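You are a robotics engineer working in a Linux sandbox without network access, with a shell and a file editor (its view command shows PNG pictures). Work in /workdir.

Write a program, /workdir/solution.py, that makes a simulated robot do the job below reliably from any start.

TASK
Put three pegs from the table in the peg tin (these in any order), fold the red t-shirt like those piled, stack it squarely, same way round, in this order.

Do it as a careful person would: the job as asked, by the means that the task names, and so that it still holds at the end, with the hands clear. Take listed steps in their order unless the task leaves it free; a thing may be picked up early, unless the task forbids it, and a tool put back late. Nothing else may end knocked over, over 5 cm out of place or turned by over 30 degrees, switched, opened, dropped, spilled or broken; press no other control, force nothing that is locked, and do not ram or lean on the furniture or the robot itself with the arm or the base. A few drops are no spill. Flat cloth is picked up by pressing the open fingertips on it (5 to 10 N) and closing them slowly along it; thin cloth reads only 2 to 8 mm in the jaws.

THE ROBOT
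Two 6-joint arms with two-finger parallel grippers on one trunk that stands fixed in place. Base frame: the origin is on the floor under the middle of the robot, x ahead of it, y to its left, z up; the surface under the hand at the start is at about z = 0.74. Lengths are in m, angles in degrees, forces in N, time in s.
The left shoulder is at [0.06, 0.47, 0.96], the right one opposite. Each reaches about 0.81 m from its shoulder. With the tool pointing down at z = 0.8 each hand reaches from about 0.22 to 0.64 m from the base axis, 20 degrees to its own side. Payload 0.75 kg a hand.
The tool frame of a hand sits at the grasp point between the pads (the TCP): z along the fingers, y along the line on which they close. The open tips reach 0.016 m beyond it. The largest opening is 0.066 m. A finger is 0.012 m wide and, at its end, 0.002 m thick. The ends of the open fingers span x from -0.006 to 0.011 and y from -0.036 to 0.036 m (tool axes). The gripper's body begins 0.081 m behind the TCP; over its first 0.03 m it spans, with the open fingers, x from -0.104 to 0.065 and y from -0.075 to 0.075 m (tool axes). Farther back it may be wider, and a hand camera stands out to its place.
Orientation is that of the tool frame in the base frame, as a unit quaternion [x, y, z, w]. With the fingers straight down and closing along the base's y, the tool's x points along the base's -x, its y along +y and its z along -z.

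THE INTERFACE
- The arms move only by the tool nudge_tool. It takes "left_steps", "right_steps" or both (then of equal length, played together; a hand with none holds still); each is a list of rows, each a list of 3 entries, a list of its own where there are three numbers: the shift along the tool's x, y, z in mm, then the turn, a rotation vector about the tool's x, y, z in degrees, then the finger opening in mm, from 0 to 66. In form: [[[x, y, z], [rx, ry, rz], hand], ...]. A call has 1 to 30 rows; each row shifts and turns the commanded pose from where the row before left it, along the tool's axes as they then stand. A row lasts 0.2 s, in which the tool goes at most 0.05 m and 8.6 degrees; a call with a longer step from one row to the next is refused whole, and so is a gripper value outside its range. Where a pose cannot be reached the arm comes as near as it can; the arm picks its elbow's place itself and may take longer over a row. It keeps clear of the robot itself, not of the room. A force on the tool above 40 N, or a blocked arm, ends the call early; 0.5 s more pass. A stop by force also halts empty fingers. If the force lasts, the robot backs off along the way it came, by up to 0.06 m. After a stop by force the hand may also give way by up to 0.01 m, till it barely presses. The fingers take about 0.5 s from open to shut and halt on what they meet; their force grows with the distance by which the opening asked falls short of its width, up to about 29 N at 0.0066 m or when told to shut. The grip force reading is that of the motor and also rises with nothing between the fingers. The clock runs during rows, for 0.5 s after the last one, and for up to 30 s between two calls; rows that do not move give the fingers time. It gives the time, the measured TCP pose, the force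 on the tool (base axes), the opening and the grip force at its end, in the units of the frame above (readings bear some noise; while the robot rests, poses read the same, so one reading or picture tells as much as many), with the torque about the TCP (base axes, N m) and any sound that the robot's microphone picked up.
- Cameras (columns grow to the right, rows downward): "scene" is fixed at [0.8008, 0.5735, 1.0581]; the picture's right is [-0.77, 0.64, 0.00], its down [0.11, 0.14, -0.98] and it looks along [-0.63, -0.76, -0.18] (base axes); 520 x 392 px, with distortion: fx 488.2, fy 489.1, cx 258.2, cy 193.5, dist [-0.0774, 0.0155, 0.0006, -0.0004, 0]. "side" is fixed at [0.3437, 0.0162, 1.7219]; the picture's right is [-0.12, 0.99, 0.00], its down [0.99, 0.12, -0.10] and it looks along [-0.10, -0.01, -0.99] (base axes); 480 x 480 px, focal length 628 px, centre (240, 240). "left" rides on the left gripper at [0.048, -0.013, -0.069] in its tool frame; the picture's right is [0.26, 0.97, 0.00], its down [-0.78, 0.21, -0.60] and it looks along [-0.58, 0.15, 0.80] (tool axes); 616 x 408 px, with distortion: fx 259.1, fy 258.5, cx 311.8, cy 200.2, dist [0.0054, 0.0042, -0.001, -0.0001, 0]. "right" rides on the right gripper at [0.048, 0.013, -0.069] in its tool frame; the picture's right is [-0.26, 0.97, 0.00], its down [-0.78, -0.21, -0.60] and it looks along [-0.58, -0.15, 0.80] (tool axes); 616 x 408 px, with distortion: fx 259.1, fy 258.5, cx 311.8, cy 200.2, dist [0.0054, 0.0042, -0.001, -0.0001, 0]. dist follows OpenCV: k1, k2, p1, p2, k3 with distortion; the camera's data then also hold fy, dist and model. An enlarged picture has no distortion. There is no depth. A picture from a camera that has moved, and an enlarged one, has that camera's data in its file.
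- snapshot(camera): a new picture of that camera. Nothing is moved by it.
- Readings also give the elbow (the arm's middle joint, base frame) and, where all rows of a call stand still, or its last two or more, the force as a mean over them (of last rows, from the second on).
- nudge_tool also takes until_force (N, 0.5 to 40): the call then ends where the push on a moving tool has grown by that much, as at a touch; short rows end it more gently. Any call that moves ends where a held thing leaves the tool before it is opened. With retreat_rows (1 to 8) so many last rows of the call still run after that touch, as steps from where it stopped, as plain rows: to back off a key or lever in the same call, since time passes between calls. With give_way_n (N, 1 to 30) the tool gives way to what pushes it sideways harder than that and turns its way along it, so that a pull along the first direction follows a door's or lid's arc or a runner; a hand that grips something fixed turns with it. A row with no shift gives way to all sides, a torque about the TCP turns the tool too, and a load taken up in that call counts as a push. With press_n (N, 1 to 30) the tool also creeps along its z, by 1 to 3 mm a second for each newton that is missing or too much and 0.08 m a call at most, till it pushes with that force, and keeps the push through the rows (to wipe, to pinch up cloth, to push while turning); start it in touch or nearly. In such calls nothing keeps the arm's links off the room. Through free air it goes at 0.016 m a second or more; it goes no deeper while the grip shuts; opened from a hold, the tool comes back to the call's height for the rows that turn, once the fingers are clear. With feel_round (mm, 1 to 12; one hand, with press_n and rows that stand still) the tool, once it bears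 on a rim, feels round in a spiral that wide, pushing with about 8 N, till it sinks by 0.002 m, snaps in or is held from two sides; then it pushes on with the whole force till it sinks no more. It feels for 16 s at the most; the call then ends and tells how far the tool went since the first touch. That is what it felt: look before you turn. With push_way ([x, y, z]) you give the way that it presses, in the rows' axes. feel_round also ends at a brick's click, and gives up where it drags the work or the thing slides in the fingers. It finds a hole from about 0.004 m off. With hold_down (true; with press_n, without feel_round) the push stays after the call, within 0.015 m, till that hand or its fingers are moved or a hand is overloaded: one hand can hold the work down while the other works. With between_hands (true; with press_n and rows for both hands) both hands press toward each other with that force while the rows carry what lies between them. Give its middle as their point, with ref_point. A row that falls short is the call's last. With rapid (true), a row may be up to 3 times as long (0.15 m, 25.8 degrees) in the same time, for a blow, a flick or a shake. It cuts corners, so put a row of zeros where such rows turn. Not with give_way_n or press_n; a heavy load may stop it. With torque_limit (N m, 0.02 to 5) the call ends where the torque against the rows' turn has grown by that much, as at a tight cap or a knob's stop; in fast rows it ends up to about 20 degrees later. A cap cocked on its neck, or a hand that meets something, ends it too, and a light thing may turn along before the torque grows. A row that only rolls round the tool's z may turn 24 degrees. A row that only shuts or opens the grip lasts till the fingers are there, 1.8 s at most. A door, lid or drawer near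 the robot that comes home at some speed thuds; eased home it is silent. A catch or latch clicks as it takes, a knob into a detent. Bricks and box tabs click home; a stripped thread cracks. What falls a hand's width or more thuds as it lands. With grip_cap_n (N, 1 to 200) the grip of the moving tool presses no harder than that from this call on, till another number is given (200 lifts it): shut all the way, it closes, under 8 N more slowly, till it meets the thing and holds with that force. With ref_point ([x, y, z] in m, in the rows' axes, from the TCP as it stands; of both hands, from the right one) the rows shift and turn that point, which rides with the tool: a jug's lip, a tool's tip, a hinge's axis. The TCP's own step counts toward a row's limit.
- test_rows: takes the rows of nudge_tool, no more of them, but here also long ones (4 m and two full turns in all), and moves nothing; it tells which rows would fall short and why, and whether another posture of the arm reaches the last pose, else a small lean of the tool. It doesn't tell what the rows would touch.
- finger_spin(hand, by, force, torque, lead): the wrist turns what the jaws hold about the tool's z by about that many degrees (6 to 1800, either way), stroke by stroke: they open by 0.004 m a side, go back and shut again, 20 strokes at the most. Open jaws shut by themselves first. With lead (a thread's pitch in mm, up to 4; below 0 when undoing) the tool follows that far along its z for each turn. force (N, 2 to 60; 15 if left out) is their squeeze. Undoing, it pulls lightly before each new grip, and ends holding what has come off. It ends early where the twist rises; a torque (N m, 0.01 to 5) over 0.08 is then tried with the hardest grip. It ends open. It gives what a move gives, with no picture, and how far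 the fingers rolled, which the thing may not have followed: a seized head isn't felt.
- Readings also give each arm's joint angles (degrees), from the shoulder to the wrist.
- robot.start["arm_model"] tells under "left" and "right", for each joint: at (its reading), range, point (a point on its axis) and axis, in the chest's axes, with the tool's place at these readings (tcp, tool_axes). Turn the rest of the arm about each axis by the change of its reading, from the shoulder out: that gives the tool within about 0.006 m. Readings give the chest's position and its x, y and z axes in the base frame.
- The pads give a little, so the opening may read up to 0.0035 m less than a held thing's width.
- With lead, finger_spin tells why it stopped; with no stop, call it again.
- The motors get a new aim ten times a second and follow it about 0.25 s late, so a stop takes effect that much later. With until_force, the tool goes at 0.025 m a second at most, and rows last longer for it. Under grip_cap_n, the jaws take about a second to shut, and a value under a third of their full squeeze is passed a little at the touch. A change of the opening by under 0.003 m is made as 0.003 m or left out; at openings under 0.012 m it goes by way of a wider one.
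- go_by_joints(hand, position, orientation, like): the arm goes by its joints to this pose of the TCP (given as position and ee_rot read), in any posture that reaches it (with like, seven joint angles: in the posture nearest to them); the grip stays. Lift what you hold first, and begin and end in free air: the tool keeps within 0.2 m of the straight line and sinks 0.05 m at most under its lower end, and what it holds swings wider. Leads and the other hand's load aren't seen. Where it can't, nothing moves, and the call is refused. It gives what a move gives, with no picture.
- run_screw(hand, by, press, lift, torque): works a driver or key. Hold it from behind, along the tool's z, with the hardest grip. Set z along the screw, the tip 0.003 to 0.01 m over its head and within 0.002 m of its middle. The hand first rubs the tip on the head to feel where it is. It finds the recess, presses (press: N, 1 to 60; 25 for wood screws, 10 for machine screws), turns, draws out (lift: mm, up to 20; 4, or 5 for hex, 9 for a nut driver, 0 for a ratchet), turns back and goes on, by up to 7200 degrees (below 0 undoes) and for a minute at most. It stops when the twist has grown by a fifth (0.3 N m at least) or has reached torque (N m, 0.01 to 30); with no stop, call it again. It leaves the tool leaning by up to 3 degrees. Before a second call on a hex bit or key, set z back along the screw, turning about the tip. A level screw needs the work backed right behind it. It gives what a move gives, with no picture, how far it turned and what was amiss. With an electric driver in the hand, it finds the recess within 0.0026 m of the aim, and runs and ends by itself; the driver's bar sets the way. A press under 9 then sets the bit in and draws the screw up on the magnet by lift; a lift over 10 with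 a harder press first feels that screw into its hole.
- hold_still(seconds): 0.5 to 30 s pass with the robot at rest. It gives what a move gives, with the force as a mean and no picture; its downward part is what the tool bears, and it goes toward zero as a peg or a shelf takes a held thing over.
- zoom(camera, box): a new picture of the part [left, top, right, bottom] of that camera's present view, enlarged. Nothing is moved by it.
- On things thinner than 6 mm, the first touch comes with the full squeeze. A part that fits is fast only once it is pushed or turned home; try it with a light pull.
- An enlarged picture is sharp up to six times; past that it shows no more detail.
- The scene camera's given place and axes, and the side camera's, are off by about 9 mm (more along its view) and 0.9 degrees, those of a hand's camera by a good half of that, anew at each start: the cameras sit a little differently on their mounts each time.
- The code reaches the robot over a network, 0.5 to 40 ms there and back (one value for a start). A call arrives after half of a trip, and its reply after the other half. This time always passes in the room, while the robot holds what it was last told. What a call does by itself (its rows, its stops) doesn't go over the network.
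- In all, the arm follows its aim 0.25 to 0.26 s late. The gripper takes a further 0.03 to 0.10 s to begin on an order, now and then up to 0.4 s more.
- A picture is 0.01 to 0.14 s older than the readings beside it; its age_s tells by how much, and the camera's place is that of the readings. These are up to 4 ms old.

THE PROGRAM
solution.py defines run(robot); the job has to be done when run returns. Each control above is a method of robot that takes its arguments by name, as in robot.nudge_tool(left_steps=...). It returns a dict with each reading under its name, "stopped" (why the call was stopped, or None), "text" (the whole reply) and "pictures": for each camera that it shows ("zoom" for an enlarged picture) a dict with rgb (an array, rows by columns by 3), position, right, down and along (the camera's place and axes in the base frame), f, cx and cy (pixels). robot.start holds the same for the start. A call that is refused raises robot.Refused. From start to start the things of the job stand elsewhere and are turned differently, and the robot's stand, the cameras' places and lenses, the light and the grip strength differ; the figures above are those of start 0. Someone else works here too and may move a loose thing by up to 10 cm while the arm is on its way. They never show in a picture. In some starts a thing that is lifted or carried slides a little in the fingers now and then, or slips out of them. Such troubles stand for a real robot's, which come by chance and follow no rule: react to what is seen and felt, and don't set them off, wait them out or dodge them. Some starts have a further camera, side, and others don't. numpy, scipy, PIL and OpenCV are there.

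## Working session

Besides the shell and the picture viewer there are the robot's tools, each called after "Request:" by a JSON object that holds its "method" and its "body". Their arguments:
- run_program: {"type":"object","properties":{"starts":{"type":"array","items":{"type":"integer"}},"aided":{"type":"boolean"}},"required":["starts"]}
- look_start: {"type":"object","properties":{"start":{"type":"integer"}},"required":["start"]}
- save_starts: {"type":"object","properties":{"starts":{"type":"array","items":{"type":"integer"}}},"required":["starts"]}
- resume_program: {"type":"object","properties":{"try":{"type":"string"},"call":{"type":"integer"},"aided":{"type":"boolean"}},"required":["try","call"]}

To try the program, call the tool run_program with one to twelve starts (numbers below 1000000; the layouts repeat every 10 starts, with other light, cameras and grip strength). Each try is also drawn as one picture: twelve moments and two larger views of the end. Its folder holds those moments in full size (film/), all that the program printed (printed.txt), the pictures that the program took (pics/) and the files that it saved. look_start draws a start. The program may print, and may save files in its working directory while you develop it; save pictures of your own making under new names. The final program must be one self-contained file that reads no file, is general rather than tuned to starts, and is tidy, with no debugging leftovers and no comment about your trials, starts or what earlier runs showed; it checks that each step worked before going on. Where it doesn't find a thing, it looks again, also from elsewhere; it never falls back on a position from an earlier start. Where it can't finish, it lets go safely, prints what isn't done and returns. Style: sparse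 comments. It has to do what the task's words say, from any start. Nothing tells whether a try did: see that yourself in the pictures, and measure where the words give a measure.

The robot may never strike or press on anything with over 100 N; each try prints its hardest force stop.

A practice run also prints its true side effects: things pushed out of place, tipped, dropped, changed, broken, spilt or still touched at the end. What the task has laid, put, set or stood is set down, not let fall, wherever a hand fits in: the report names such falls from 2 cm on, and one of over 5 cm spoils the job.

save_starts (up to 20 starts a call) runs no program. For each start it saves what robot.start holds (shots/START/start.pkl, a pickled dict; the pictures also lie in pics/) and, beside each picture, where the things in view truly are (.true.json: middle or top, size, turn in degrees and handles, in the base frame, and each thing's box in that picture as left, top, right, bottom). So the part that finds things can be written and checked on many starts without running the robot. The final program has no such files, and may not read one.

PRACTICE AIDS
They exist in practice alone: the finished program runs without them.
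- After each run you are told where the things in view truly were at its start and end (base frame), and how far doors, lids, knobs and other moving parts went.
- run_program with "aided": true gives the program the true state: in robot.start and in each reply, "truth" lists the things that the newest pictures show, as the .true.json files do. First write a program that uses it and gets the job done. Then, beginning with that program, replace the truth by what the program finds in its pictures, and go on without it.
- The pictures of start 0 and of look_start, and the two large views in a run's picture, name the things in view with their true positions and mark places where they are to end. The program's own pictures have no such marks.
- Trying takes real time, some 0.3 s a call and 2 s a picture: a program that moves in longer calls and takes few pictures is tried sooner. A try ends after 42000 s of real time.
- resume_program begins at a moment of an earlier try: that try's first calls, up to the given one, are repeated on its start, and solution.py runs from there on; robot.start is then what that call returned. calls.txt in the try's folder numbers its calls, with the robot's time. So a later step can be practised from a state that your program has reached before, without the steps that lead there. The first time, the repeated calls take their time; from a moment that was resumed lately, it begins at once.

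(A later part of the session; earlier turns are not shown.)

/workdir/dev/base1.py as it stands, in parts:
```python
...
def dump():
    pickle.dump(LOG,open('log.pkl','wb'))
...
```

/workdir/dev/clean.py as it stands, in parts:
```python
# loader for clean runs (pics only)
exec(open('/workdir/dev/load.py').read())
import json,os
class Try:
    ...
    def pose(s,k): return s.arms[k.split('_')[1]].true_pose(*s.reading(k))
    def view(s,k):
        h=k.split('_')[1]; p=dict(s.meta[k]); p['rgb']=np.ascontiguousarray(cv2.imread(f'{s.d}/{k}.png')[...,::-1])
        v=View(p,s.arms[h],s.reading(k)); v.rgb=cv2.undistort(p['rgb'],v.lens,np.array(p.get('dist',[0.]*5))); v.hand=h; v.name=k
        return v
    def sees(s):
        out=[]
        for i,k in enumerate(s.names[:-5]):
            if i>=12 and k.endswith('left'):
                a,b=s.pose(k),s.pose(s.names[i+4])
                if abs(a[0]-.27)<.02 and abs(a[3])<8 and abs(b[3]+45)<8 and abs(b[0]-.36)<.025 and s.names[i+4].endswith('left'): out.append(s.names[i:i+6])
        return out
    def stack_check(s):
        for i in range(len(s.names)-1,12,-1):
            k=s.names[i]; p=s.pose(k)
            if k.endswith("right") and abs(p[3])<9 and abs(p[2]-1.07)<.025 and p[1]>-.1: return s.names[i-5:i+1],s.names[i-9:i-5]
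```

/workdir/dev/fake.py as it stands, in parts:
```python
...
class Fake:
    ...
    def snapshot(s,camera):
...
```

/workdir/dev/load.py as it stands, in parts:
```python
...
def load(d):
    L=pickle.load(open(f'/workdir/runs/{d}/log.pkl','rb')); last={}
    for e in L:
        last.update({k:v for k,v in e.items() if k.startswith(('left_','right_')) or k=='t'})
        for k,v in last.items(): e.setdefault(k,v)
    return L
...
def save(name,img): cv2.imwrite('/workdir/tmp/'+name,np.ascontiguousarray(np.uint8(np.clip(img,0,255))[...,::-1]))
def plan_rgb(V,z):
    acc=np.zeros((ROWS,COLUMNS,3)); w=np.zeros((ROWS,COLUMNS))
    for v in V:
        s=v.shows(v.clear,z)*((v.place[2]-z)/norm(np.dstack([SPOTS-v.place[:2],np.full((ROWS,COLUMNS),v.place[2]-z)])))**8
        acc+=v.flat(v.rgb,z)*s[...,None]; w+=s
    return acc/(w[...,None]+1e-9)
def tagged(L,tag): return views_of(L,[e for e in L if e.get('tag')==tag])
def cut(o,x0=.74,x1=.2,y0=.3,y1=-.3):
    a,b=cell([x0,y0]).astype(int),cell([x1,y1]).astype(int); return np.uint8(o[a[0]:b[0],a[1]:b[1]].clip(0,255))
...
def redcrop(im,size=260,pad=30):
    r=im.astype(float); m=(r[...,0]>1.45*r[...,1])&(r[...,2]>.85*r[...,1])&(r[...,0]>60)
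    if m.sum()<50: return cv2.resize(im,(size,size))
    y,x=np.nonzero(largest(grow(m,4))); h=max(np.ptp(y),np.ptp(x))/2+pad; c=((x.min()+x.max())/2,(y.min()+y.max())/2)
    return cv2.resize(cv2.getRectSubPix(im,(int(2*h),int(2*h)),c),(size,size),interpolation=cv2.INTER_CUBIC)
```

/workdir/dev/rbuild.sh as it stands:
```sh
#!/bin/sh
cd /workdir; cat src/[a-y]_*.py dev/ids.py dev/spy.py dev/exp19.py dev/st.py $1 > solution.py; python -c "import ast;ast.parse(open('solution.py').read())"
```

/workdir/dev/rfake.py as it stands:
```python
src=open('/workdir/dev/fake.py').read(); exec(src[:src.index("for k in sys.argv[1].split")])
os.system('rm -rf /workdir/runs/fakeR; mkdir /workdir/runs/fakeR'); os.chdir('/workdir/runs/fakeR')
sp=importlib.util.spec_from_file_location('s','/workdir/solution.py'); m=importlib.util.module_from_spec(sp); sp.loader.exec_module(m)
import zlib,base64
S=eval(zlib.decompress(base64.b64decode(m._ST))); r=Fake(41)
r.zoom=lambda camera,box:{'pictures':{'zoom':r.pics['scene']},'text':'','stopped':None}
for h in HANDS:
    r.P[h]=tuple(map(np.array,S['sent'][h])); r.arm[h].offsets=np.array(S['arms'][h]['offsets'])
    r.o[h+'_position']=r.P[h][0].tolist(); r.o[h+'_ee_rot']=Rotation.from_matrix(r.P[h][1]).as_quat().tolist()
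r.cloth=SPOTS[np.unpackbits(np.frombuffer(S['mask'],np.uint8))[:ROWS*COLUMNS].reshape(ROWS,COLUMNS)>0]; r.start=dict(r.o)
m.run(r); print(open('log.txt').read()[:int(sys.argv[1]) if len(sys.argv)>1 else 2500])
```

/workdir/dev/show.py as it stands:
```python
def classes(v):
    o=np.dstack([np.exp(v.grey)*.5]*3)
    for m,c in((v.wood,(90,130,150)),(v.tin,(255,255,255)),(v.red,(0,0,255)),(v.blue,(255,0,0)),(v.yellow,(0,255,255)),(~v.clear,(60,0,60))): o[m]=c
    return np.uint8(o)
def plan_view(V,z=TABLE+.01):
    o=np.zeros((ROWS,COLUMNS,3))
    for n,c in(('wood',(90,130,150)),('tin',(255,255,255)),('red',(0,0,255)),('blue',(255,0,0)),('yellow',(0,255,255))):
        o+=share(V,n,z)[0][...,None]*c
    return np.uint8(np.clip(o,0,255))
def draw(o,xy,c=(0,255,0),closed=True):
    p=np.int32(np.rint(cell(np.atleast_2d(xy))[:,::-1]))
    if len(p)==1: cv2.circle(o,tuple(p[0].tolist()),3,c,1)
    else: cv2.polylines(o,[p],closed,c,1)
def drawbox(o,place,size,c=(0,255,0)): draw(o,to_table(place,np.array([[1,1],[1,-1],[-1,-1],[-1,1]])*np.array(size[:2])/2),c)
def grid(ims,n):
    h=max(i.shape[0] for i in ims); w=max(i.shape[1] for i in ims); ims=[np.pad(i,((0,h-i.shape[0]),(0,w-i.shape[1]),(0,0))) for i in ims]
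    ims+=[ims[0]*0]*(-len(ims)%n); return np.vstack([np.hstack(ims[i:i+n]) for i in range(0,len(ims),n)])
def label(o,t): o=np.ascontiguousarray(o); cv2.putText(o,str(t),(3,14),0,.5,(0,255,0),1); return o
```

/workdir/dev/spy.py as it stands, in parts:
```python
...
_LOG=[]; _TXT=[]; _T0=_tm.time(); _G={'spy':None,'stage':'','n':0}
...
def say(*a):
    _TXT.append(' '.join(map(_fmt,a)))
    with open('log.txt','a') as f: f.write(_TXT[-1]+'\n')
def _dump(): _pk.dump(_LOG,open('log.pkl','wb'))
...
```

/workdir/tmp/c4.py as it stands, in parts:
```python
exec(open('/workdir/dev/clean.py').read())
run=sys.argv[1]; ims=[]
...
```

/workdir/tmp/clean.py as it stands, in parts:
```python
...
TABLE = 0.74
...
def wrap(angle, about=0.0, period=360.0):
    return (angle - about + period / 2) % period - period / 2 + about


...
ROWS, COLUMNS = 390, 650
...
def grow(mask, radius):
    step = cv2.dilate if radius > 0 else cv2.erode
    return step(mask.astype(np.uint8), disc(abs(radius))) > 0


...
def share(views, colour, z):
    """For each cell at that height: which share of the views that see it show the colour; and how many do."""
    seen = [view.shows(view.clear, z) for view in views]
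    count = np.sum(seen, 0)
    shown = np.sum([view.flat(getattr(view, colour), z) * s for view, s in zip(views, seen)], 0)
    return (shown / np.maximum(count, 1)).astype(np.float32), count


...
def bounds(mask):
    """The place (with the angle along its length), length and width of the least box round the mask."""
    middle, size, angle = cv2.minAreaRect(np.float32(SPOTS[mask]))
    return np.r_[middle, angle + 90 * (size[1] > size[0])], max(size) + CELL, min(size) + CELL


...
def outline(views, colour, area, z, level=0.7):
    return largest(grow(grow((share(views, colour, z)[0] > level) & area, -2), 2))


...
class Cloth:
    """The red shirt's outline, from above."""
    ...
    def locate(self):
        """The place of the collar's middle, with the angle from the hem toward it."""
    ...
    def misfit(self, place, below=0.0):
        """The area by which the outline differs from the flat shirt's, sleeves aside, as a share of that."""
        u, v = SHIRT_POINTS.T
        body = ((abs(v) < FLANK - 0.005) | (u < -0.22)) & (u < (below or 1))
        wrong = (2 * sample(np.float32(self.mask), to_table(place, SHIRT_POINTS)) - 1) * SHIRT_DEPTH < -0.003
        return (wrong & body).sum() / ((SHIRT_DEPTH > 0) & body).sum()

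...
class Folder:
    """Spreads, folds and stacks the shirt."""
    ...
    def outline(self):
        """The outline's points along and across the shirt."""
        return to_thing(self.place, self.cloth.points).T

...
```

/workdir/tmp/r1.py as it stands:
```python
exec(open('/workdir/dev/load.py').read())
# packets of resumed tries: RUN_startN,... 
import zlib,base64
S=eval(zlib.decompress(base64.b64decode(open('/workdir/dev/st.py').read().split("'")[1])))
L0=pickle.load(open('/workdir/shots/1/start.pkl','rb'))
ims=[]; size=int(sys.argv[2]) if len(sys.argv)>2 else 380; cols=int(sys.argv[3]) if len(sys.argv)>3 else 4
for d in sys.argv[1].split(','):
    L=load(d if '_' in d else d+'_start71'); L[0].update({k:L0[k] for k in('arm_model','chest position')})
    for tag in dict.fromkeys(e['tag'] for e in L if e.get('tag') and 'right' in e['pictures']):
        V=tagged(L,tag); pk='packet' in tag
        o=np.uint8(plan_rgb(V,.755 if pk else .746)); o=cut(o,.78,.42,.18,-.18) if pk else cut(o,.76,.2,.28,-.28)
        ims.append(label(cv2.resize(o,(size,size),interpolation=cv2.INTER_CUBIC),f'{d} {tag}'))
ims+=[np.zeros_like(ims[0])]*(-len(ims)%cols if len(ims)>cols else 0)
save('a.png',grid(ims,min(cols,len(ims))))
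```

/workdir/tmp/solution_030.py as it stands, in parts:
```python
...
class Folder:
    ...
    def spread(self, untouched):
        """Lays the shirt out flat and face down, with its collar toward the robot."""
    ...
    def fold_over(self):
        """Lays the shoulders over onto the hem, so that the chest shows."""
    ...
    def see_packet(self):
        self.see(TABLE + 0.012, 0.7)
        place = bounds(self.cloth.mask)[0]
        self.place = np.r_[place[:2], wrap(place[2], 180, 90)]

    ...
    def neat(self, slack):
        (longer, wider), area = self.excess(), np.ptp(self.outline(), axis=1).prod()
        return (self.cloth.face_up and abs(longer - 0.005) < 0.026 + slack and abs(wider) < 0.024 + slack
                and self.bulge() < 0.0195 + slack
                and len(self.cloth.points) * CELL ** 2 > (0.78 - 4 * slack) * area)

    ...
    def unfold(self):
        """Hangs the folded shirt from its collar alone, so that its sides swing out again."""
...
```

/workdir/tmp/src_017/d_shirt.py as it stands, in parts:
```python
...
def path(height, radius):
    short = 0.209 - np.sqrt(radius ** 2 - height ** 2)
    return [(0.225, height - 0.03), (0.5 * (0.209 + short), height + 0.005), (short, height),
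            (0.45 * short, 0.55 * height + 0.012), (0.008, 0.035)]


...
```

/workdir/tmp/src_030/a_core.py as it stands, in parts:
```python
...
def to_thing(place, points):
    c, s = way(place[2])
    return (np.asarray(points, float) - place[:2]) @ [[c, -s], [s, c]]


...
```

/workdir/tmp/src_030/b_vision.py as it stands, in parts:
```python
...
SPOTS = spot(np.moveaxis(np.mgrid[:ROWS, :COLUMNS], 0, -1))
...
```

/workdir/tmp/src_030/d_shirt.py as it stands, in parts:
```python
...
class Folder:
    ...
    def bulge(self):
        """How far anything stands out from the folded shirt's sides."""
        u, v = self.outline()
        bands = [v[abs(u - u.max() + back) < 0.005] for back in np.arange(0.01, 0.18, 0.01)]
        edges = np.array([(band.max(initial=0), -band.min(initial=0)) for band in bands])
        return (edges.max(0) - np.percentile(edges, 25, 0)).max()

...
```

View /workdir/tmp/a.png

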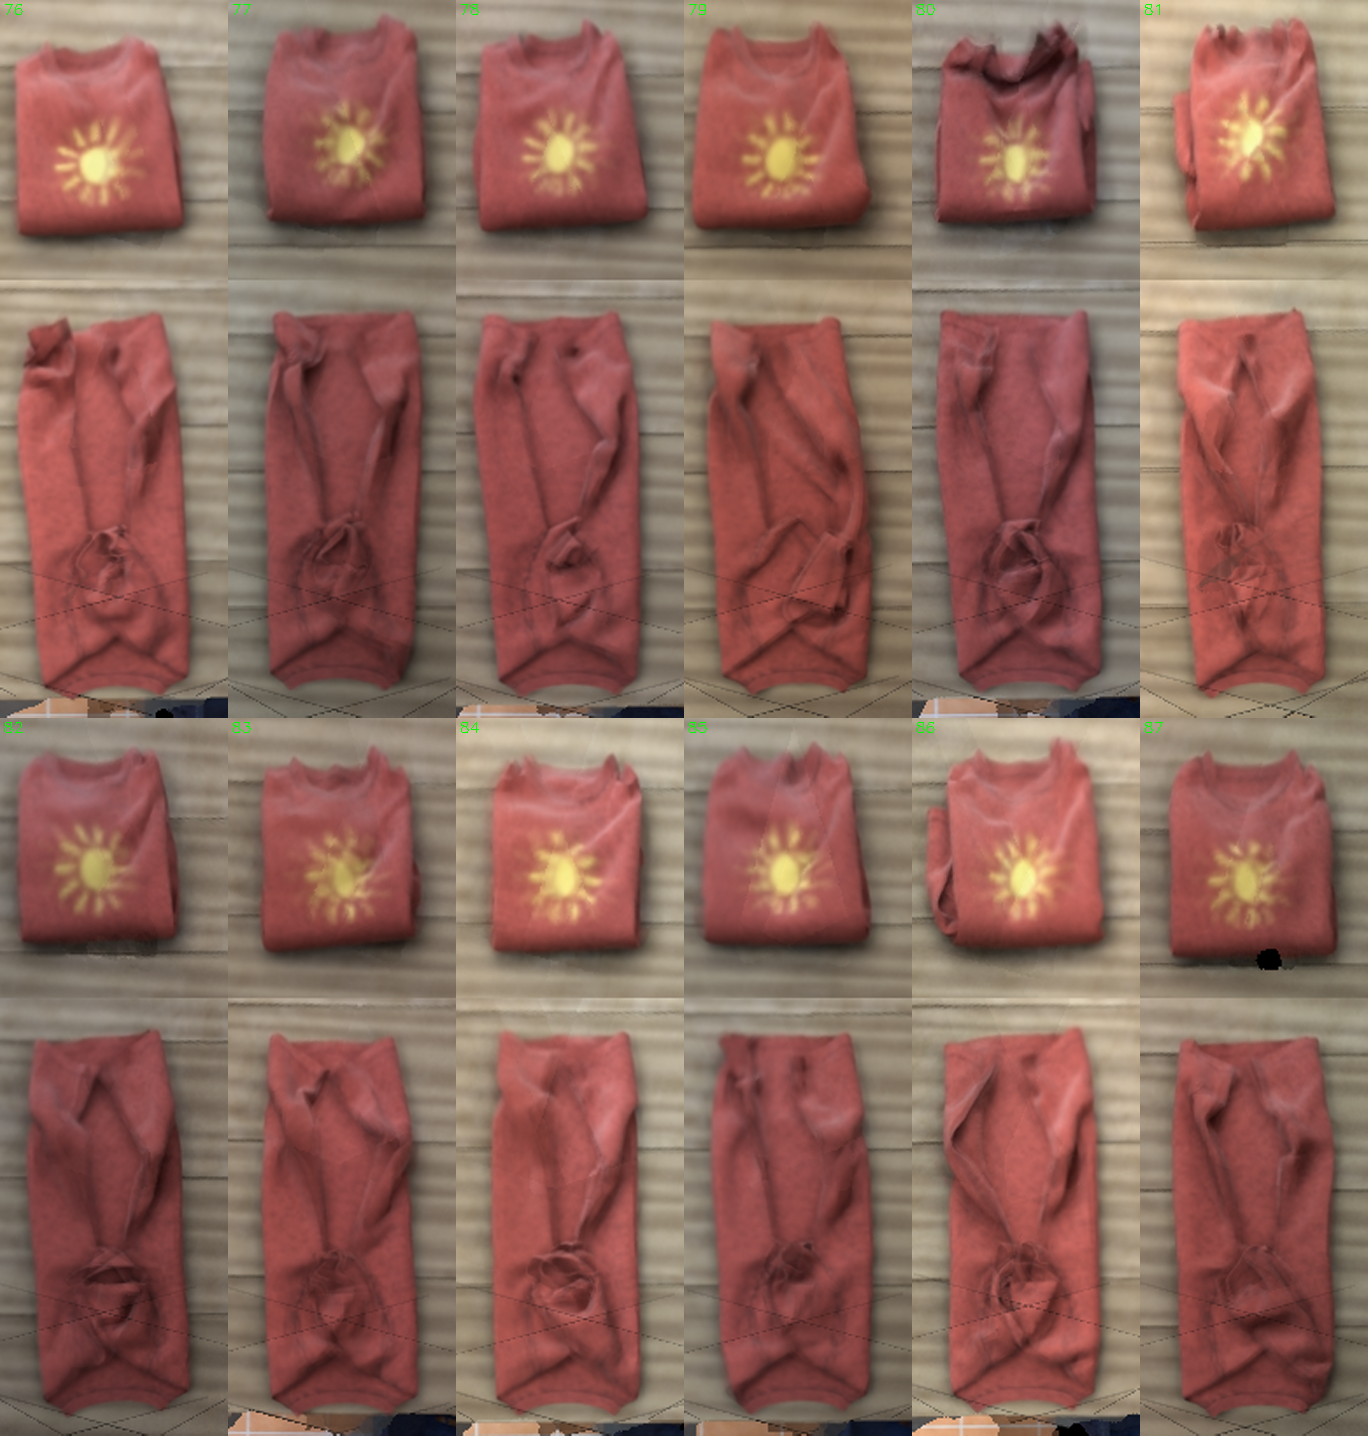

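```bash
cd /workdir && for d in runs/02[4-9]*; do echo $d $(stat -c %y $d/solution.py | cut -c12-19) $(stat -c %y $d/film.png | cut -c12-19) $(grep -o 'real [0-9]*' $d/log.txt | tail -1) $(grep -o ' t [0-9.]*' $d/log.txt | sed -n '1p;$p' | tr -d '\n'); done; for d in runs/030*; do echo -n "$(stat -c %y $d/film.png | cut -c12-16) "; done; echo; grep -h "SEE" runs/023_start71/log.txt | cut -c1-150; cat dev/r1.py; cat dev/exp22.py
```

```text
runs/024_start71 14:31:39 00:00:00 real 2360 t t 309.7
runs/025_start71 15:41:40 00:00:00 real 358 t t 314.8
runs/026_start71 16:17:07 00:00:00 real 543 t t 309.8
runs/027_start71 16:28:35 00:00:00 real 334 t t 309.2
runs/028_start71 16:36:03 00:00:00 real 301 t t 309.9
runs/029_start71 17:40:48 00:00:00 real 281 t t 309.7
00:00 00:00 00:00 00:00 00:00 00:00 00:00 00:00 00:00 00:00 00:00 00:00 
SEE 1.spread  place None pile [0.429, -0.46, -3.177]
SEE 2.open_heap  place [0.47, 0.15, 34.73] pile [0.429, -0.46, -3.177]
SEE 3.swap_hands  place [0.47, 0.15, 34.73] pile [0.429, -0.46, -3.177]
SEE 4.spread  place [0.47, 0.15, 34.73] pile [0.429, -0.46, -3.177]
SEE 5.spread  place [0.287, 0.006, -178.014] pile [0.429, -0.46, -3.177]
SEE 6.fold_side  place [0.23, -0.002, -176.541] pile [0.429, -0.46, -3.177]
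SEE 7.fold_side  place [0.23, -0.002, -176.541] pile [0.429, -0.46, -3.177]
SEE 8.fold_side  place [0.23, -0.002, -176.541] pile [0.429, -0.46, -3.177]
SEE 9.fold_side  place [0.23, -0.002, -176.541] pile [0.429, -0.46, -3.177]
SEE 10.see_packet  place [0.23, -0.002, -176.541] pile [0.429, -0.46, -3.177]
SEE 11.work False place [0.61, 0.005, 182.862] pile [0.343, -0.008, 4.457]
def trial(room,f):
    f.fold_over(); f.see_packet(); f.neat(0)
def peek(tag,cams=()): pass
CLOSE=(); LIMIT=8600
def variant(S):
    say('VARIANT',S)
    if S in (40,41,42,43):
        neat=Folder.neat
        def once(self,slack):
            Folder.neat=neat; neat(self,slack); return False
        Folder.neat=once
        sh=Folder.shoulders; at2={42:.05,43:.075}.get(S,.062)
        Folder.shoulders=lambda self,at: sh(self,at2 if at==.062 else at)
    if S in (44,45):
        te=Folder.take_end; h='right' if S==44 else 'left'
        def once(self,spots,toe,margin,firm):
            Folder.take_end=te; spots[h]=(np.percentile(self.outline()[0],99.7)-.02,-SIDE[h]*.06)
            return te(self,spots,toe,margin,(.0013,)*3)
        Folder.take_end=once
    if S==46:
        fold=Folder.fold
        def once(self,slack):
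            Folder.fold=fold
            for hand in HANDS:
                for part in ('sleeve','hem'): self.fold_side(hand,part)
            return False
        Folder.fold=once
    if S==47: FAULTS.append(['lay_over<fold_over',1,.72,('right',)])
```

```bash
cd /workdir && cat > tmp/c5.py <<'E'
# collects strip and packet outlines + stack/final views' names
exec(open('/workdir/dev/clean.py').read())
import re
out={}
for d in sorted(glob.glob('/workdir/runs/%s_start*'%sys.argv[1])):
    run,n=os.path.basename(d).split('_start'); n=int(n)
    try:
        if run=='030':
            T=Try(run,n); S=T.sees(); table=T.table; A,B=([T.view(x) for x in s] for s in S[-2:])
            k=next(i for i in range(len(S)-1,0,-1) if (c:=Cloth([T.view(x) for x in S[i]],table,TABLE+.004,.55)).misfit(c.locate())<.04); place=c.locate()
        else:
            L=load(os.path.basename(d)); txt=open(d+'/log.txt').read(); table=np.ones((ROWS,COLUMNS),bool)
            m=re.findall(r'SEE (\S+) .*place (\[.*?\]) pile',txt); i=next(i for i,x in enumerate(m) if 'see_packet' in x[0])
            A,B=tagged(L,m[i-1][0]),tagged(L,m[i][0]); place=np.array(eval(m[i-1][1]))
        out[n]=dict(place=place,strip=Cloth(A,table,TABLE+.004,.55).mask,packet=Cloth(B,table,TABLE+.012,.7).mask,a=np.uint8(plan_rgb(A,.748)),b=np.uint8(plan_rgb(B,.755)))
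    except Exception as e: print(n,repr(e))
pickle.dump(out,open('/workdir/tmp/pk_%s.pkl'%sys.argv[1],'wb')); print(list(out))
E
(python tmp/c5.py 021; python tmp/c5.py 023) > tmp/o1.txt 2>&1 & python tmp/c5.py 030; wait; cat tmp/o1.txt
```

```text
[76, 77, 78, 79, 80, 81, 82, 83, 84, 85, 86, 87]
[52, 53, 54, 55, 56, 57, 58, 59, 60, 61, 62, 63]
[64, 65, 66, 67, 68, 69, 70, 71, 72, 73, 74, 75]
```

```bash
cd /workdir && for s in 40 41 42 43 44 45 46 47; do echo "== $s"; grep -h "^SEE\|LATE\|NEAT\|neat" runs/022_start$s/log.txt | tail -4 | cut -c1-110; grep "^#" runs/022_start$s/log.txt | tail -1 | cut -c1-120; done
cat > tmp/c6.py <<'E'
exec(open('/workdir/dev/load.py').read())
D={}
for r in('021','023','030'): D.update(pickle.load(open(f'/workdir/tmp/pk_{r}.pkl','rb')))
ims=[]
for n,d in D.items():
    place=d['place']; (us,vs),(up,vp)=(to_thing(place,SPOTS[d[k]]).T for k in('strip','packet'))
    ats=np.arange(us.min()+.02,up.max()-.004,.01); res=[]
    for side in(-1,1):
        e=np.array([[(side*v[abs(u-a)<.005]).max(initial=0) for a in ats] for u,v in((us,vs),(up,vp))])
        res+= [np.sort(e[1]-e[0])[-3],e[1].max()-e[0].max(),e[1].max()]
    print(n,np.round(np.array(res)*1e3).astype(int))
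    o=d['b'].copy(); c=cv2.findContours(np.uint8(d['strip']),0,1)[0]; cv2.drawContours(o,c,-1,(0,255,0),1)
    ims.append(label(cv2.resize(cut(o,.76,.46,.15,-.13),None,fx=1.2,fy=1.2,interpolation=cv2.INTER_CUBIC),n))
save('a.png',grid(ims,9))
E
python tmp/c6.py
```

```text
== 40
SEE 9.see_packet  place [0.231, -0.0, -177.459] pile [0.382, -0.446, 2.342]
NEAT True [0.012, -0.0] fill 0.866 True
SEE 10.unfold  place [0.231, -0.0, -177.459] pile [0.382, -0.446, 2.342]
LATE
#223 pinch<take<spread_by_shoulders<unfold rows 4 t 288.4 real 8640  
== 41
SEE 10.see_packet  place [0.226, -0.002, -176.164] pile [0.428, -0.458, -2.692]
NEAT True [-0.011, -0.01] fill 0.935 True
SEE 11.unfold  place [0.226, -0.002, -176.164] pile [0.428, -0.458, -2.692]
LATE
#275 pinch<take<spread_by_shoulders<unfold rows 5 t 336.9 real 8633  
== 42
SEE 10.see_packet  place [0.23, 0.003, -178.929] pile [0.383, -0.492, 28.647]
NEAT True [-0.002, 0.002] fill 0.88 True
SEE 11.unfold  place [0.23, 0.003, -178.929] pile [0.383, -0.492, 28.647]
LATE
#268 pinch<take<spread_by_shoulders<unfold rows 4 t 341.6 real 8634  
== 43
SEE 9.fold_side  place [0.23, 0.004, -179.374] pile [0.416, -0.398, -4.534]
SEE 10.see_packet  place [0.23, 0.004, -179.374] pile [0.416, -0.398, -4.534]
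NEAT True [0.002, -0.001] fill 0.856 True
LATE
#258 unfold<work<<module><_run_code rows 11 t 337.0 real 8926  
== 44
SEE 7.fold_side  place [0.235, -0.012, -175.082] pile [0.481, -0.376, -11.743]
SEE 8.fold_side  place [0.235, -0.012, -175.082] pile [0.481, -0.376, -11.743]
SEE 9.fold_side  place [0.235, -0.012, -175.082] pile [0.481, -0.376, -11.743]
LATE
#332 lay_over<fold_over<fold<work rows 23 t 395.8 real 8856  
== 45
SEE 9.fold_side  place [0.231, -0.0, -177.258] pile [0.396, -0.427, 14.726]
SEE 10.see_packet  place [0.231, -0.0, -177.258] pile [0.396, -0.427, 14.726]
NEAT True [0.003, 0.012] fill 0.852 True
LATE
#238 push<slide_pile<fetch_pile<stack rows 14 t 307.8 real 8616  
== 46
SEE 8.fold_side  place [0.231, 0.002, -177.708] pile [0.463, -0.547, 10.517]
SEE 9.fold_side  place [0.231, 0.002, -177.708] pile [0.463, -0.547, 10.517]
SEE 10.spread  place [0.231, 0.002, -177.708] pile [0.463, -0.547, 10.517]
LATE
#239 hang<trail<shake_out<spread rows 11 t 305.4 real 8629  
== 47
SEE 9.fold_side  place [0.233, -0.006, -178.019] pile [0.361, -0.388, 11.372]
SEE 10.see_packet  place [0.233, -0.006, -178.019] pile [0.361, -0.388, 11.372]
SEE 11.see_packet  place [0.457, 0.003, 176.894] pile [0.361, -0.388, 11.372]
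LATE
#237 pinch<take<take_end<take_shoulders rows 6 t 311.7 real 8601  
52 [ 8 -4 87 10  9 97]
53 [ 18  18 120  59  61 150]
54 [ 10  -4  93  14  12 102]
55 [14  4 94  6  3 88]
56 [  8  -8  84  12  10 104]
57 [12 10 87  8  0 97]
58 [16  6 95  6  2 89]
59 [  8  -1  91  10   8 101]
60 [ 6  0 95  4  2 88]
61 [ 12  13  91   8   5 101]
62 [12 12 99  6 -1 95]
63 [10  1 91 14  2 97]
64 [ 6  2 82  6  3 89]
65 [10 10 95  4 -1 91]
66 [16  7 91 12  9 95]
67 [16 15 98  2  0 83]
68 [10  0 87 10  5 90]
69 [12  2 86  4  2 92]
70 [  2   2  93  16  16 113]
71 [ 14   8  86  30  29 118]
72 [ 14   8  97  14  14 106]
73 [ 2  3 86 14 10 99]
74 [  6   6  90   8   4 100]
75 [10  4 95  6  1 95]
76 [12  0 95  6  3 96]
77 [12  3 91  4  4 95]
78 [  4  -1  97  10  10 101]
79 [ 22  17 108  14  13  96]
80 [ 2  1 96  6  5 89]
81 [  4   2  76  16  15 102]
82 [16  7 92  8  0 91]
83 [ 6  1 83 14 11 99]
84 [ 6  0 83  8  6 90]
85 [16  9 98  6  1 92]
86 [ 22  19 108  10   6  92]
87 [  6   2  90  10   3 100]
```

View /workdir/tmp/a.png

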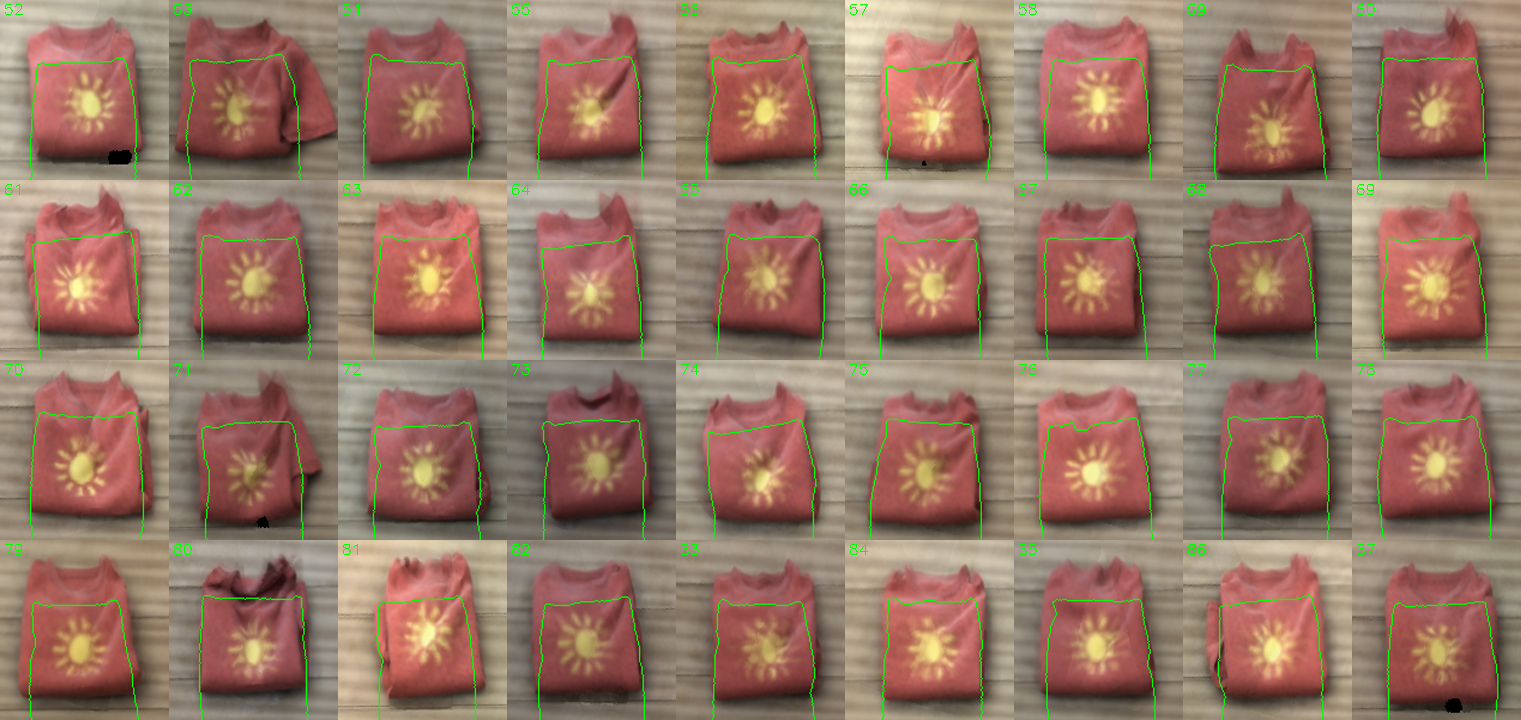

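```bash
cd /workdir && cat > tmp/c7.py <<'E'
exec(open('/workdir/dev/clean.py').read())
import re
out={}
for d in sorted(glob.glob('/workdir/runs/%s_start*'%sys.argv[1])):
    run,n=os.path.basename(d).split('_start'); n=int(n)
    try:
        if run=='030':
            T=Try(run,n); S=T.sees(); table=T.table; B=[T.view(x) for x in S[-1]]
        else:
            L=load(os.path.basename(d)); txt=open(d+'/log.txt').read(); table=np.ones((ROWS,COLUMNS),bool)
            m=re.findall(r'SEE (\S+) .*place (\[.*?\]) pile',txt); i=next(i for i,x in enumerate(m) if 'see_packet' in x[0])
            B=tagged(L,m[i][0])
        f=Folder.__new__(Folder); f.length,f.width=.229,.189
        f.cloth=Cloth(B,table,TABLE+.012,.7); p=bounds(f.cloth.mask)[0]; f.place=np.r_[p[:2],wrap(p[2],180,90)]
        y=share(B,'yellow',TABLE+.012)[0]*grow(f.cloth.mask,-4); y=y*(y>.35)
        sun=to_thing(f.place,(SPOTS*y[...,None]).sum((0,1))/y.sum()); u,v=f.outline()
        top=(u<u.min()+.075)&(u>u.min()+.04)
        print(n,'sun',np.round(sun*1e3),'left,right from sun',np.round(np.r_[sun[1]-v.min(),v.max()-sun[1]]*1e3),'from shoulders',np.round(np.r_[v[top].min()-v.min(),v.max()-v[top].max()]*1e3),'w',round(np.ptp(v)*1e3),'bulge',round(f.bulge()*1e3))
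    except Exception as e: print(n,repr(e))
E
(python tmp/c7.py 021; python tmp/c7.py 023) > tmp/o1.txt 2>&1 & python tmp/c7.py 030 > tmp/o2.txt; wait; cat tmp/o1.txt tmp/o2.txt
```

```text
52 sun [22.  6.] left,right from sun [96. 84.] from shoulders [2. 0.] w 180 bulge 3
53 sun [ 33. -34.] left,right from sun [ 98. 167.] from shoulders [ 6. 42.] w 266 bulge 40
54 sun [31. -1.] left,right from sun [95. 98.] from shoulders [ 7. 13.] w 193 bulge 13
55 sun [41.  2.] left,right from sun [91. 87.] from shoulders [8. 8.] w 178 bulge 6
56 sun [30.  5.] left,right from sun [98. 88.] from shoulders [ 4. 10.] w 187 bulge 8
57 sun [ 46. -11.] left,right from sun [ 81. 103.] from shoulders [ 8. 18.] w 184 bulge 10
58 sun [24.  5.] left,right from sun [97. 87.] from shoulders [2. 4.] w 184 bulge 4
59 sun [53.  4.] left,right from sun [99. 92.] from shoulders [13. 17.] w 190 bulge 13
60 sun [41.  7.] left,right from sun [97. 83.] from shoulders [ 6. 10.] w 180 bulge 6
61 sun [37. -4.] left,right from sun [ 92. 100.] from shoulders [2. 2.] w 192 bulge 12
62 sun [23.  6.] left,right from sun [102.  90.] from shoulders [ 4. 10.] w 192 bulge 8
63 sun [19.  3.] left,right from sun [97. 91.] from shoulders [6. 6.] w 187 bulge 5
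64 sun [44. -0.] left,right from sun [85. 85.] from shoulders [0. 8.] w 170 bulge 3
65 sun [ 20. -10.] left,right from sun [ 81. 101.] from shoulders [ 7. 13.] w 183 bulge 7
66 sun [26.  2.] left,right from sun [94. 90.] from shoulders [ 2. 10.] w 184 bulge 8
67 sun [20. -1.] left,right from sun [87. 89.] from shoulders [2. 8.] w 176 bulge 4
68 sun [30. -2.] left,right from sun [87. 91.] from shoulders [5. 3.] w 178 bulge 5
69 sun [32.  2.] left,right from sun [91. 86.] from shoulders [3. 7.] w 177 bulge 5
70 sun [ 39. -15.] left,right from sun [ 88. 118.] from shoulders [ 8. 10.] w 206 bulge 10
71 sun [ 34. -13.] left,right from sun [ 89. 114.] from shoulders [ 4. 23.] w 203 bulge 26
72 sun [26. -8.] left,right from sun [ 94. 110.] from shoulders [ 8. 16.] w 203 bulge 16
73 sun [32.  1.] left,right from sun [91. 90.] from shoulders [3. 2.] w 181 bulge 5
74 sun [37.  0.] left,right from sun [92. 92.] from shoulders [5. 4.] w 185 bulge 5
75 sun [25.  2.] left,right from sun [97. 93.] from shoulders [20.  6.] w 190 bulge 14
76 sun [30.  1.] left,right from sun [97. 94.] from shoulders [8. 9.] w 191 bulge 7
77 sun [24.  5.] left,right from sun [97. 87.] from shoulders [9. 2.] w 184 bulge 3
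78 sun [28.  6.] left,right from sun [103.  91.] from shoulders [18.  6.] w 193 bulge 11
79 sun [33.  2.] left,right from sun [104. 100.] from shoulders [12. 20.] w 204 bulge 17
80 sun [42.  3.] left,right from sun [94. 88.] from shoulders [8. 2.] w 182 bulge 6
81 sun [ 6. -5.] left,right from sun [81. 90.] from shoulders [6. 1.] w 171 bulge 5
82 sun [24. -1.] left,right from sun [91. 92.] from shoulders [4. 8.] w 183 bulge 7
83 sun [32. 10.] left,right from sun [102.  82.] from shoulders [11.  2.] w 185 bulge 10
84 sun [22. -5.] left,right from sun [81. 91.] from shoulders [2. 2.] w 172 bulge 4
85 sun [30.  5.] left,right from sun [100.  90.] from shoulders [10. 13.] w 189 bulge 10
86 sun [34. 10.] left,right from sun [109.  90.] from shoulders [8. 3.] w 199 bulge 8
87 sun [29. -6.] left,right from sun [ 89. 101.] from shoulders [1. 5.] w 190 bulge 5
```

```bash
cd /workdir && python - <<'E'
exec(open('/workdir/dev/clean.py').read())
T=Try('030',86); chk,before=T.stack_check()
ims=[]
for k in T.names[T.names.index(chk[0]):]:
    if k in('303_left','309_left','310_right','320_left','321_right','324_right','334_left','335_right','338_right','348_left','349_right','352_right'):
        ims.append(label(redcrop(T.view(k).rgb,330,22),k)); print(k,np.round(T.pose(k),2))
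save('a.png',grid(ims,4))
E
sed -n 255,300p runs/030_start86/calls.txt | tr '\n' ';'
```

```text
303_left [  0.32   0.3    1.03 -83.87  -1.13  -0.46]
309_left [  0.32   0.3    1.04 -83.94  -0.94  -0.56]
310_right [ 3.70e-01  2.00e-02  1.06e+00  4.60e-01 -2.15e+00  2.41e+01]
320_left [  0.34   0.17   1.04 -82.44  -0.21  -0.29]
321_right [  0.29  -0.24   1.02   0.03 -14.84  -0.34]
324_right [  0.35  -0.33   1.02  69.97  -5.15 -13.79]
334_left [ 3.500e-01  1.800e-01  1.040e+00 -8.137e+01 -4.000e-02 -4.000e-01]
335_right [  0.33  -0.35   1.01 -23.28 -14.51   5.69]
338_right [  0.36  -0.46   1.02  46.87 -10.86 -10.29]
348_left [  0.37   0.18   1.04 -81.09  -0.14  -0.38]
349_right [  0.39  -0.46   1.01 -43.99 -11.97  11.03]
352_right [  0.38  -0.58   1.01  26.44 -14.07  -5.59]
255 329.8 s snapshot;256 329.8 s snapshot;257 336.0 s nudge_tool;258 337.7 s nudge_tool;259 339.5 s nudge_tool;260 342.0 s nudge_tool;261 343.2 s nudge_tool;262 344.2 s nudge_tool;263 345.2 s nudge_tool;264 346.1 s nudge_tool;265 347.8 s nudge_tool;266 351.4 s nudge_tool;267 351.4 s snapshot;268 351.5 s snapshot;269 354.1 s nudge_tool;270 354.1 s snapshot;271 354.1 s snapshot;272 357.3 s nudge_tool;273 357.4 s snapshot;274 357.4 s snapshot;275 360.5 s nudge_tool;276 361.4 s nudge_tool;277 362.8 s nudge_tool;278 364.5 s nudge_tool;279 366.2 s nudge_tool;280 367.4 s nudge_tool;281 368.9 s nudge_tool;282 371.1 s nudge_tool;283 371.1 s snapshot;284 371.2 s snapshot;285 373.7 s nudge_tool;286 373.8 s snapshot;287 373.8 s snapshot;288 379.5 s nudge_tool;289 380.5 s nudge_tool;290 381.6 s nudge_tool;291 382.9 s nudge_tool;292 384.4 s nudge_tool;293 385.3 s nudge_tool;294 386.9 s nudge_tool;295 389.6 s nudge_tool;296 389.6 s snapshot;297 389.7 s snapshot;298 392.3 s nudge_tool;299 392.3 s snapshot;300 392.4 s snapshot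;
```

View /workdir/tmp/a.png

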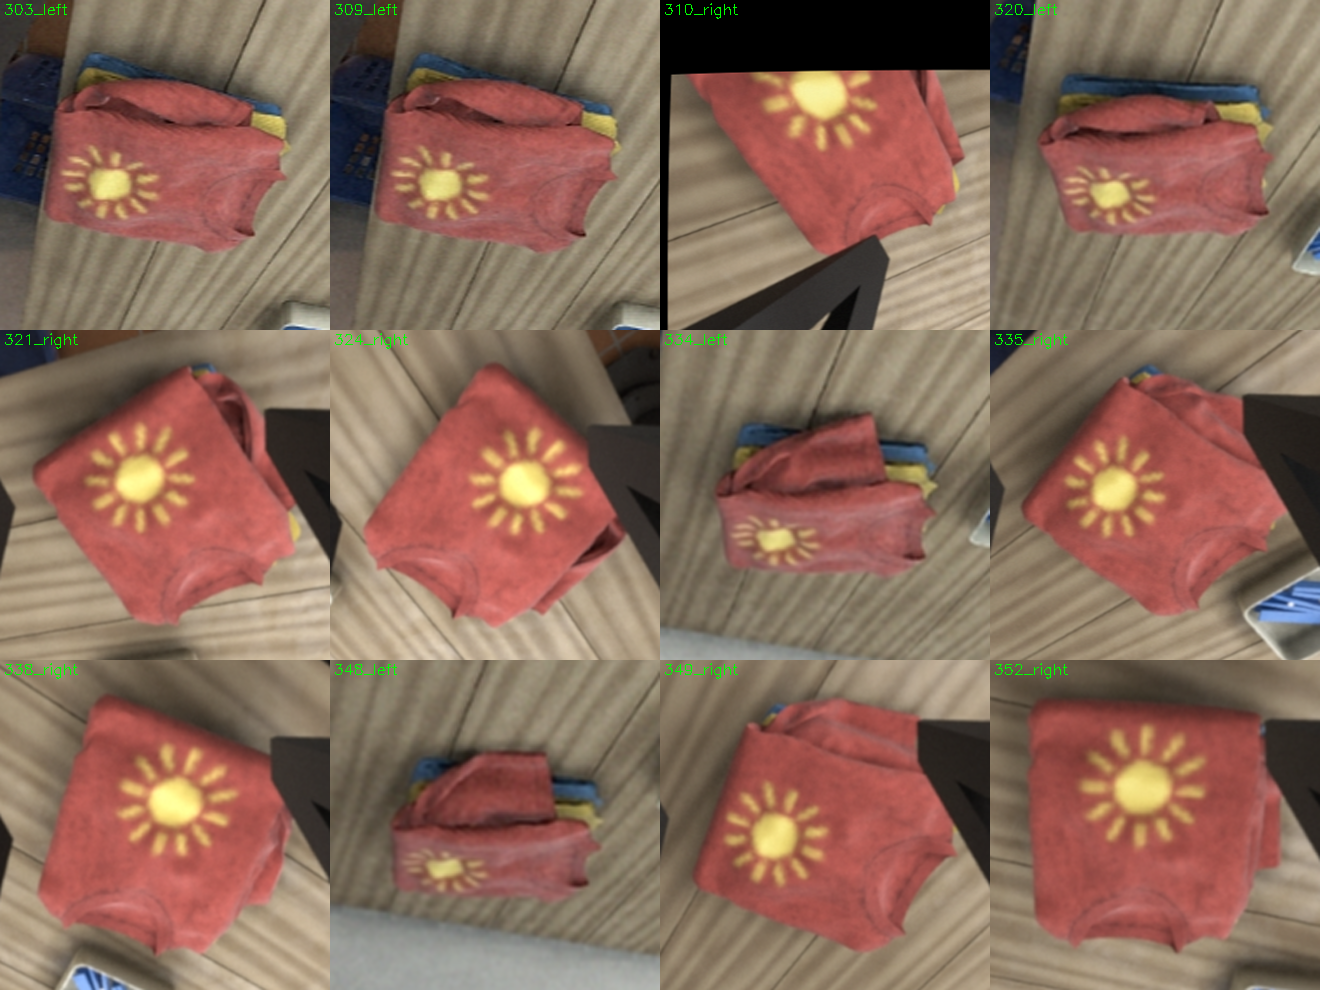

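```bash
cd /workdir
cat > dev/r2.py <<'E'
LIMIT=5000
def peek(tag,cams=('scene',)):
    spy=_G['spy']; spy.snapshot(camera='scene'); _LOG[-1]['tag']='peek:'+tag
def trial(room,f):
    f.fold_over(); f.see_packet(); f.neat(0)
    f.unfold(); _dump()
    f.spread(False); say('SPREAD OK')
E
sed -n 80,140p dev/spy.py; bash dev/rbuild.sh dev/r2.py && timeout 200 python dev/rfake.py 2>&1 | tail -5; tail -5 runs/fakeR/log.txt | cut -c1-200
```

```text
    tag=_G['stage']=f"{_G['k']}"+'.'+_who().split('<')[1]
    for e in _LOG[n:]: e['tag']=tag
    say('SEE',tag,'' if r is None else r,'place',self.place,'pile',self.room.pile.place); peek(tag); _dump()
for _n in('see','see_heap','stacked_squarely'): _wrap(Folder,_n,_seen)
_wrap(Cloth,'locate',lambda c,a,k,r,n:say('LOCATE',r,'misfit',c.misfit(r),'sleeves',c.sleeves(r),'up',c.face_up))
_wrap(Folder,'take',lambda c,a,k,r,n:say('TAKE',_who(),a,'->',r))
_wrap(Room,'survey',lambda c,a,k,r,n:say('pile',c.pile.place,c.pile.length,c.pile.width,c.pile.z,'tin',c.tin,'pegs',*c.pegs))
_wrap(Room,'plan_push',lambda c,a,k,r,n:say('PUSH from',a[0],'skew',c.skew[2],'goal',a[1],'->',r and (r[0],r[1],r[2][0],r[2][-1])))
_wrap(Folder,'neat',lambda c,a,k,r,n:say('NEAT',r,c.excess(),'fill',len(c.cloth.points)*CELL**2/np.ptp(c.outline(),axis=1).prod(),c.cloth.face_up,'bulge',c.bulge()))
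_run=run; LIMIT=7500; CLOSE=('take_end',)
def run(robot):
    spy=_G['spy']=Spy(robot); S=IDS.get(round(float(robot.start['pictures']['scene']['position'][0]),4))
    try:
        variant(S); _run(spy)
        globals()['LIMIT']=1e9; n=len(_LOG); peek('end'); extra(S)
    except _Late: say("LATE")
    except Exception: say(_tb.format_exc()); print(_tb.format_exc()[-200:])
    _dump()
def variant(S): pass
def extra(S): pass
     l [0.694, 0.089, 0.859] [-90.0, 30.0, -35.0] e [0.0, 0.0, 0.0] F [0.0, 0.0, 0.5] w 22.0 
     r [0.703, -0.049, 0.859] [-90.0, 45.0, 30.0] e [0.0, 0.0, 0.0] F [0.7, 1.2, -0.3] w 22.0
#8 see<see_packet<trial<<module> rows 14 t 17.5 real 1  
     l [0.27, 0.146, 1.07] [-0.0, -8.0, 0.0] e [-0.0, 0.0, 0.0] F [0.0, 0.0, 0.5] w 66.0 
     r [0.27, -0.134, 1.07] [-0.0
     l [0.36, 0.166, 1.02] [-45.0, -6.0, 6.0] e [-0.0, -0.0, 0.0] F [0.0, 0.0, 0.5] w 66.0 
     r [0.36, -0.154, 1.02] [45.0, -6.0, -6.0] e [0.0, 0.0, 0.0] F [0.7, 1.2, -0.3] w 66.0
SEE 4.spread  place [0.191, 0.012, 179.245] pile [0.429, -0.46, -3.177]
LOCATE [0.234, 0.008, 179.201] misfit 0.017 sleeves 0.061 up False
SPREAD OK
```

Request:
{"method": "resume_program", "body": {"try": "023_start71", "call": 227, "aided": false}}

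```text
start 71: the program ran to its end; ended at 442 s after 129 calls; force stops 0; side effects: peg tin was pushed out of place; tee is still touched; picture: runs/032_start71/film.png
truly, at the start (base frame, m): peg middle [0.227, -0.165, 0.748], turned -128.0 degrees; peg tin top [0.693, -0.176, 0.744], turned -46.0 degrees; peg middle [0.265, -0.265, 0.748], turned 54.0 degrees; peg middle [0.33, -0.16, 0.748], turned 71.0 degrees; red t-shirt middle [0.376, 0.122, 0.773], its own corners (two of the hem, then the upper outer ends) [[0.3, 0.065, 0.742], [0.337, 0.237, 0.745], [0.393, 0.188, 0.741], [0.371, 0.101, 0.741]], the middle of its top edge [0.413, 0.178, 0.742], 18% lying open; folded yellow t-shirt middle [0.427, -0.459, 0.771], turned -95.0 degrees; folded blue t-shirt middle [0.425, -0.472, 0.75], turned -97.0 degrees; peg jaw middle [0.254, -0.263, 0.748], turned to -0.0 degrees (shut 0.0, open 17.0); peg jaw middle [0.319, -0.162, 0.748], turned to -0.0 degrees (shut 0.0, open 17.0); peg jaw middle [0.238, -0.168, 0.748], turned to -0.0 degrees (shut 0.0, open 17.0); peg tin middle [0.693, -0.176, 0.76], turned -46.0 degrees
truly, at the end (base frame, m): peg middle [0.693, -0.298, 0.752], turned 12.0 degrees; peg tin top [0.702, -0.319, 0.744], turned -45.0 degrees; peg middle [0.731, -0.337, 0.752], turned 15.0 degrees; peg middle [0.704, -0.311, 0.752], turned -162.0 degrees; red t-shirt middle [0.497, 0.003, 0.746], its own corners (two of the hem, then the upper outer ends) [[0.423, 0.256, 0.744], [0.661, 0.15, 0.759], [0.682, -0.136, 0.772], [0.279, -0.017, 0.741]], the middle of its top edge [0.446, -0.175, 0.742], 85% lying open; peg jaw middle [0.686, -0.289, 0.752], turned to -0.0 degrees (shut 0.0, open 17.0); peg tin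 middle [0.702, -0.319, 0.76], turned -45.0 degrees; peg jaw middle [0.712, -0.319, 0.752], turned to -0.0 degrees (shut 0.0, open 17.0); peg jaw middle [0.723, -0.328, 0.752], turned to -0.0 degrees (shut 0.0, open 17.0); folded yellow t-shirt middle [0.427, -0.459, 0.771], turned -95.0 degrees; folded blue t-shirt middle [0.425, -0.472, 0.75], turned -97.0 degrees
truly, parts that move: peg jaw turns from 0 (shut) to 17 (open) degrees: -0 at the start, -0 to -0 on the way, -0 at the end; peg jaw turns from 0 (shut) to 17 (open) degrees: -0 at the start, -0 to -0 on the way, -0 at the end; peg jaw turns from 0 (shut) to 17 (open) degrees: -0 at the start, -0 to -0 on the way, -0 at the end; peg jaw turns from 0 (shut) to 17 (open) degrees: -0 at the start, -0 to -0 on the way, -0 at the end; peg jaw turns from 0 (shut) to 17 (open) degrees: -0 at the start, -0 to -0 on the way, -0 at the end; peg jaw turns from 0 (shut) to 17 (open) degrees: -0 at the start, -0 to -0 on the way, -0 at the end; peg jaw turns from 0 (shut) to 17 (open) degrees: -0 at the start, -0 to -0 on the way, -0 at the end; peg jaw turns from 0 (shut) to 17 (open) degrees: -0 at the start, -0 to -0 on the way, -0 at the end
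```

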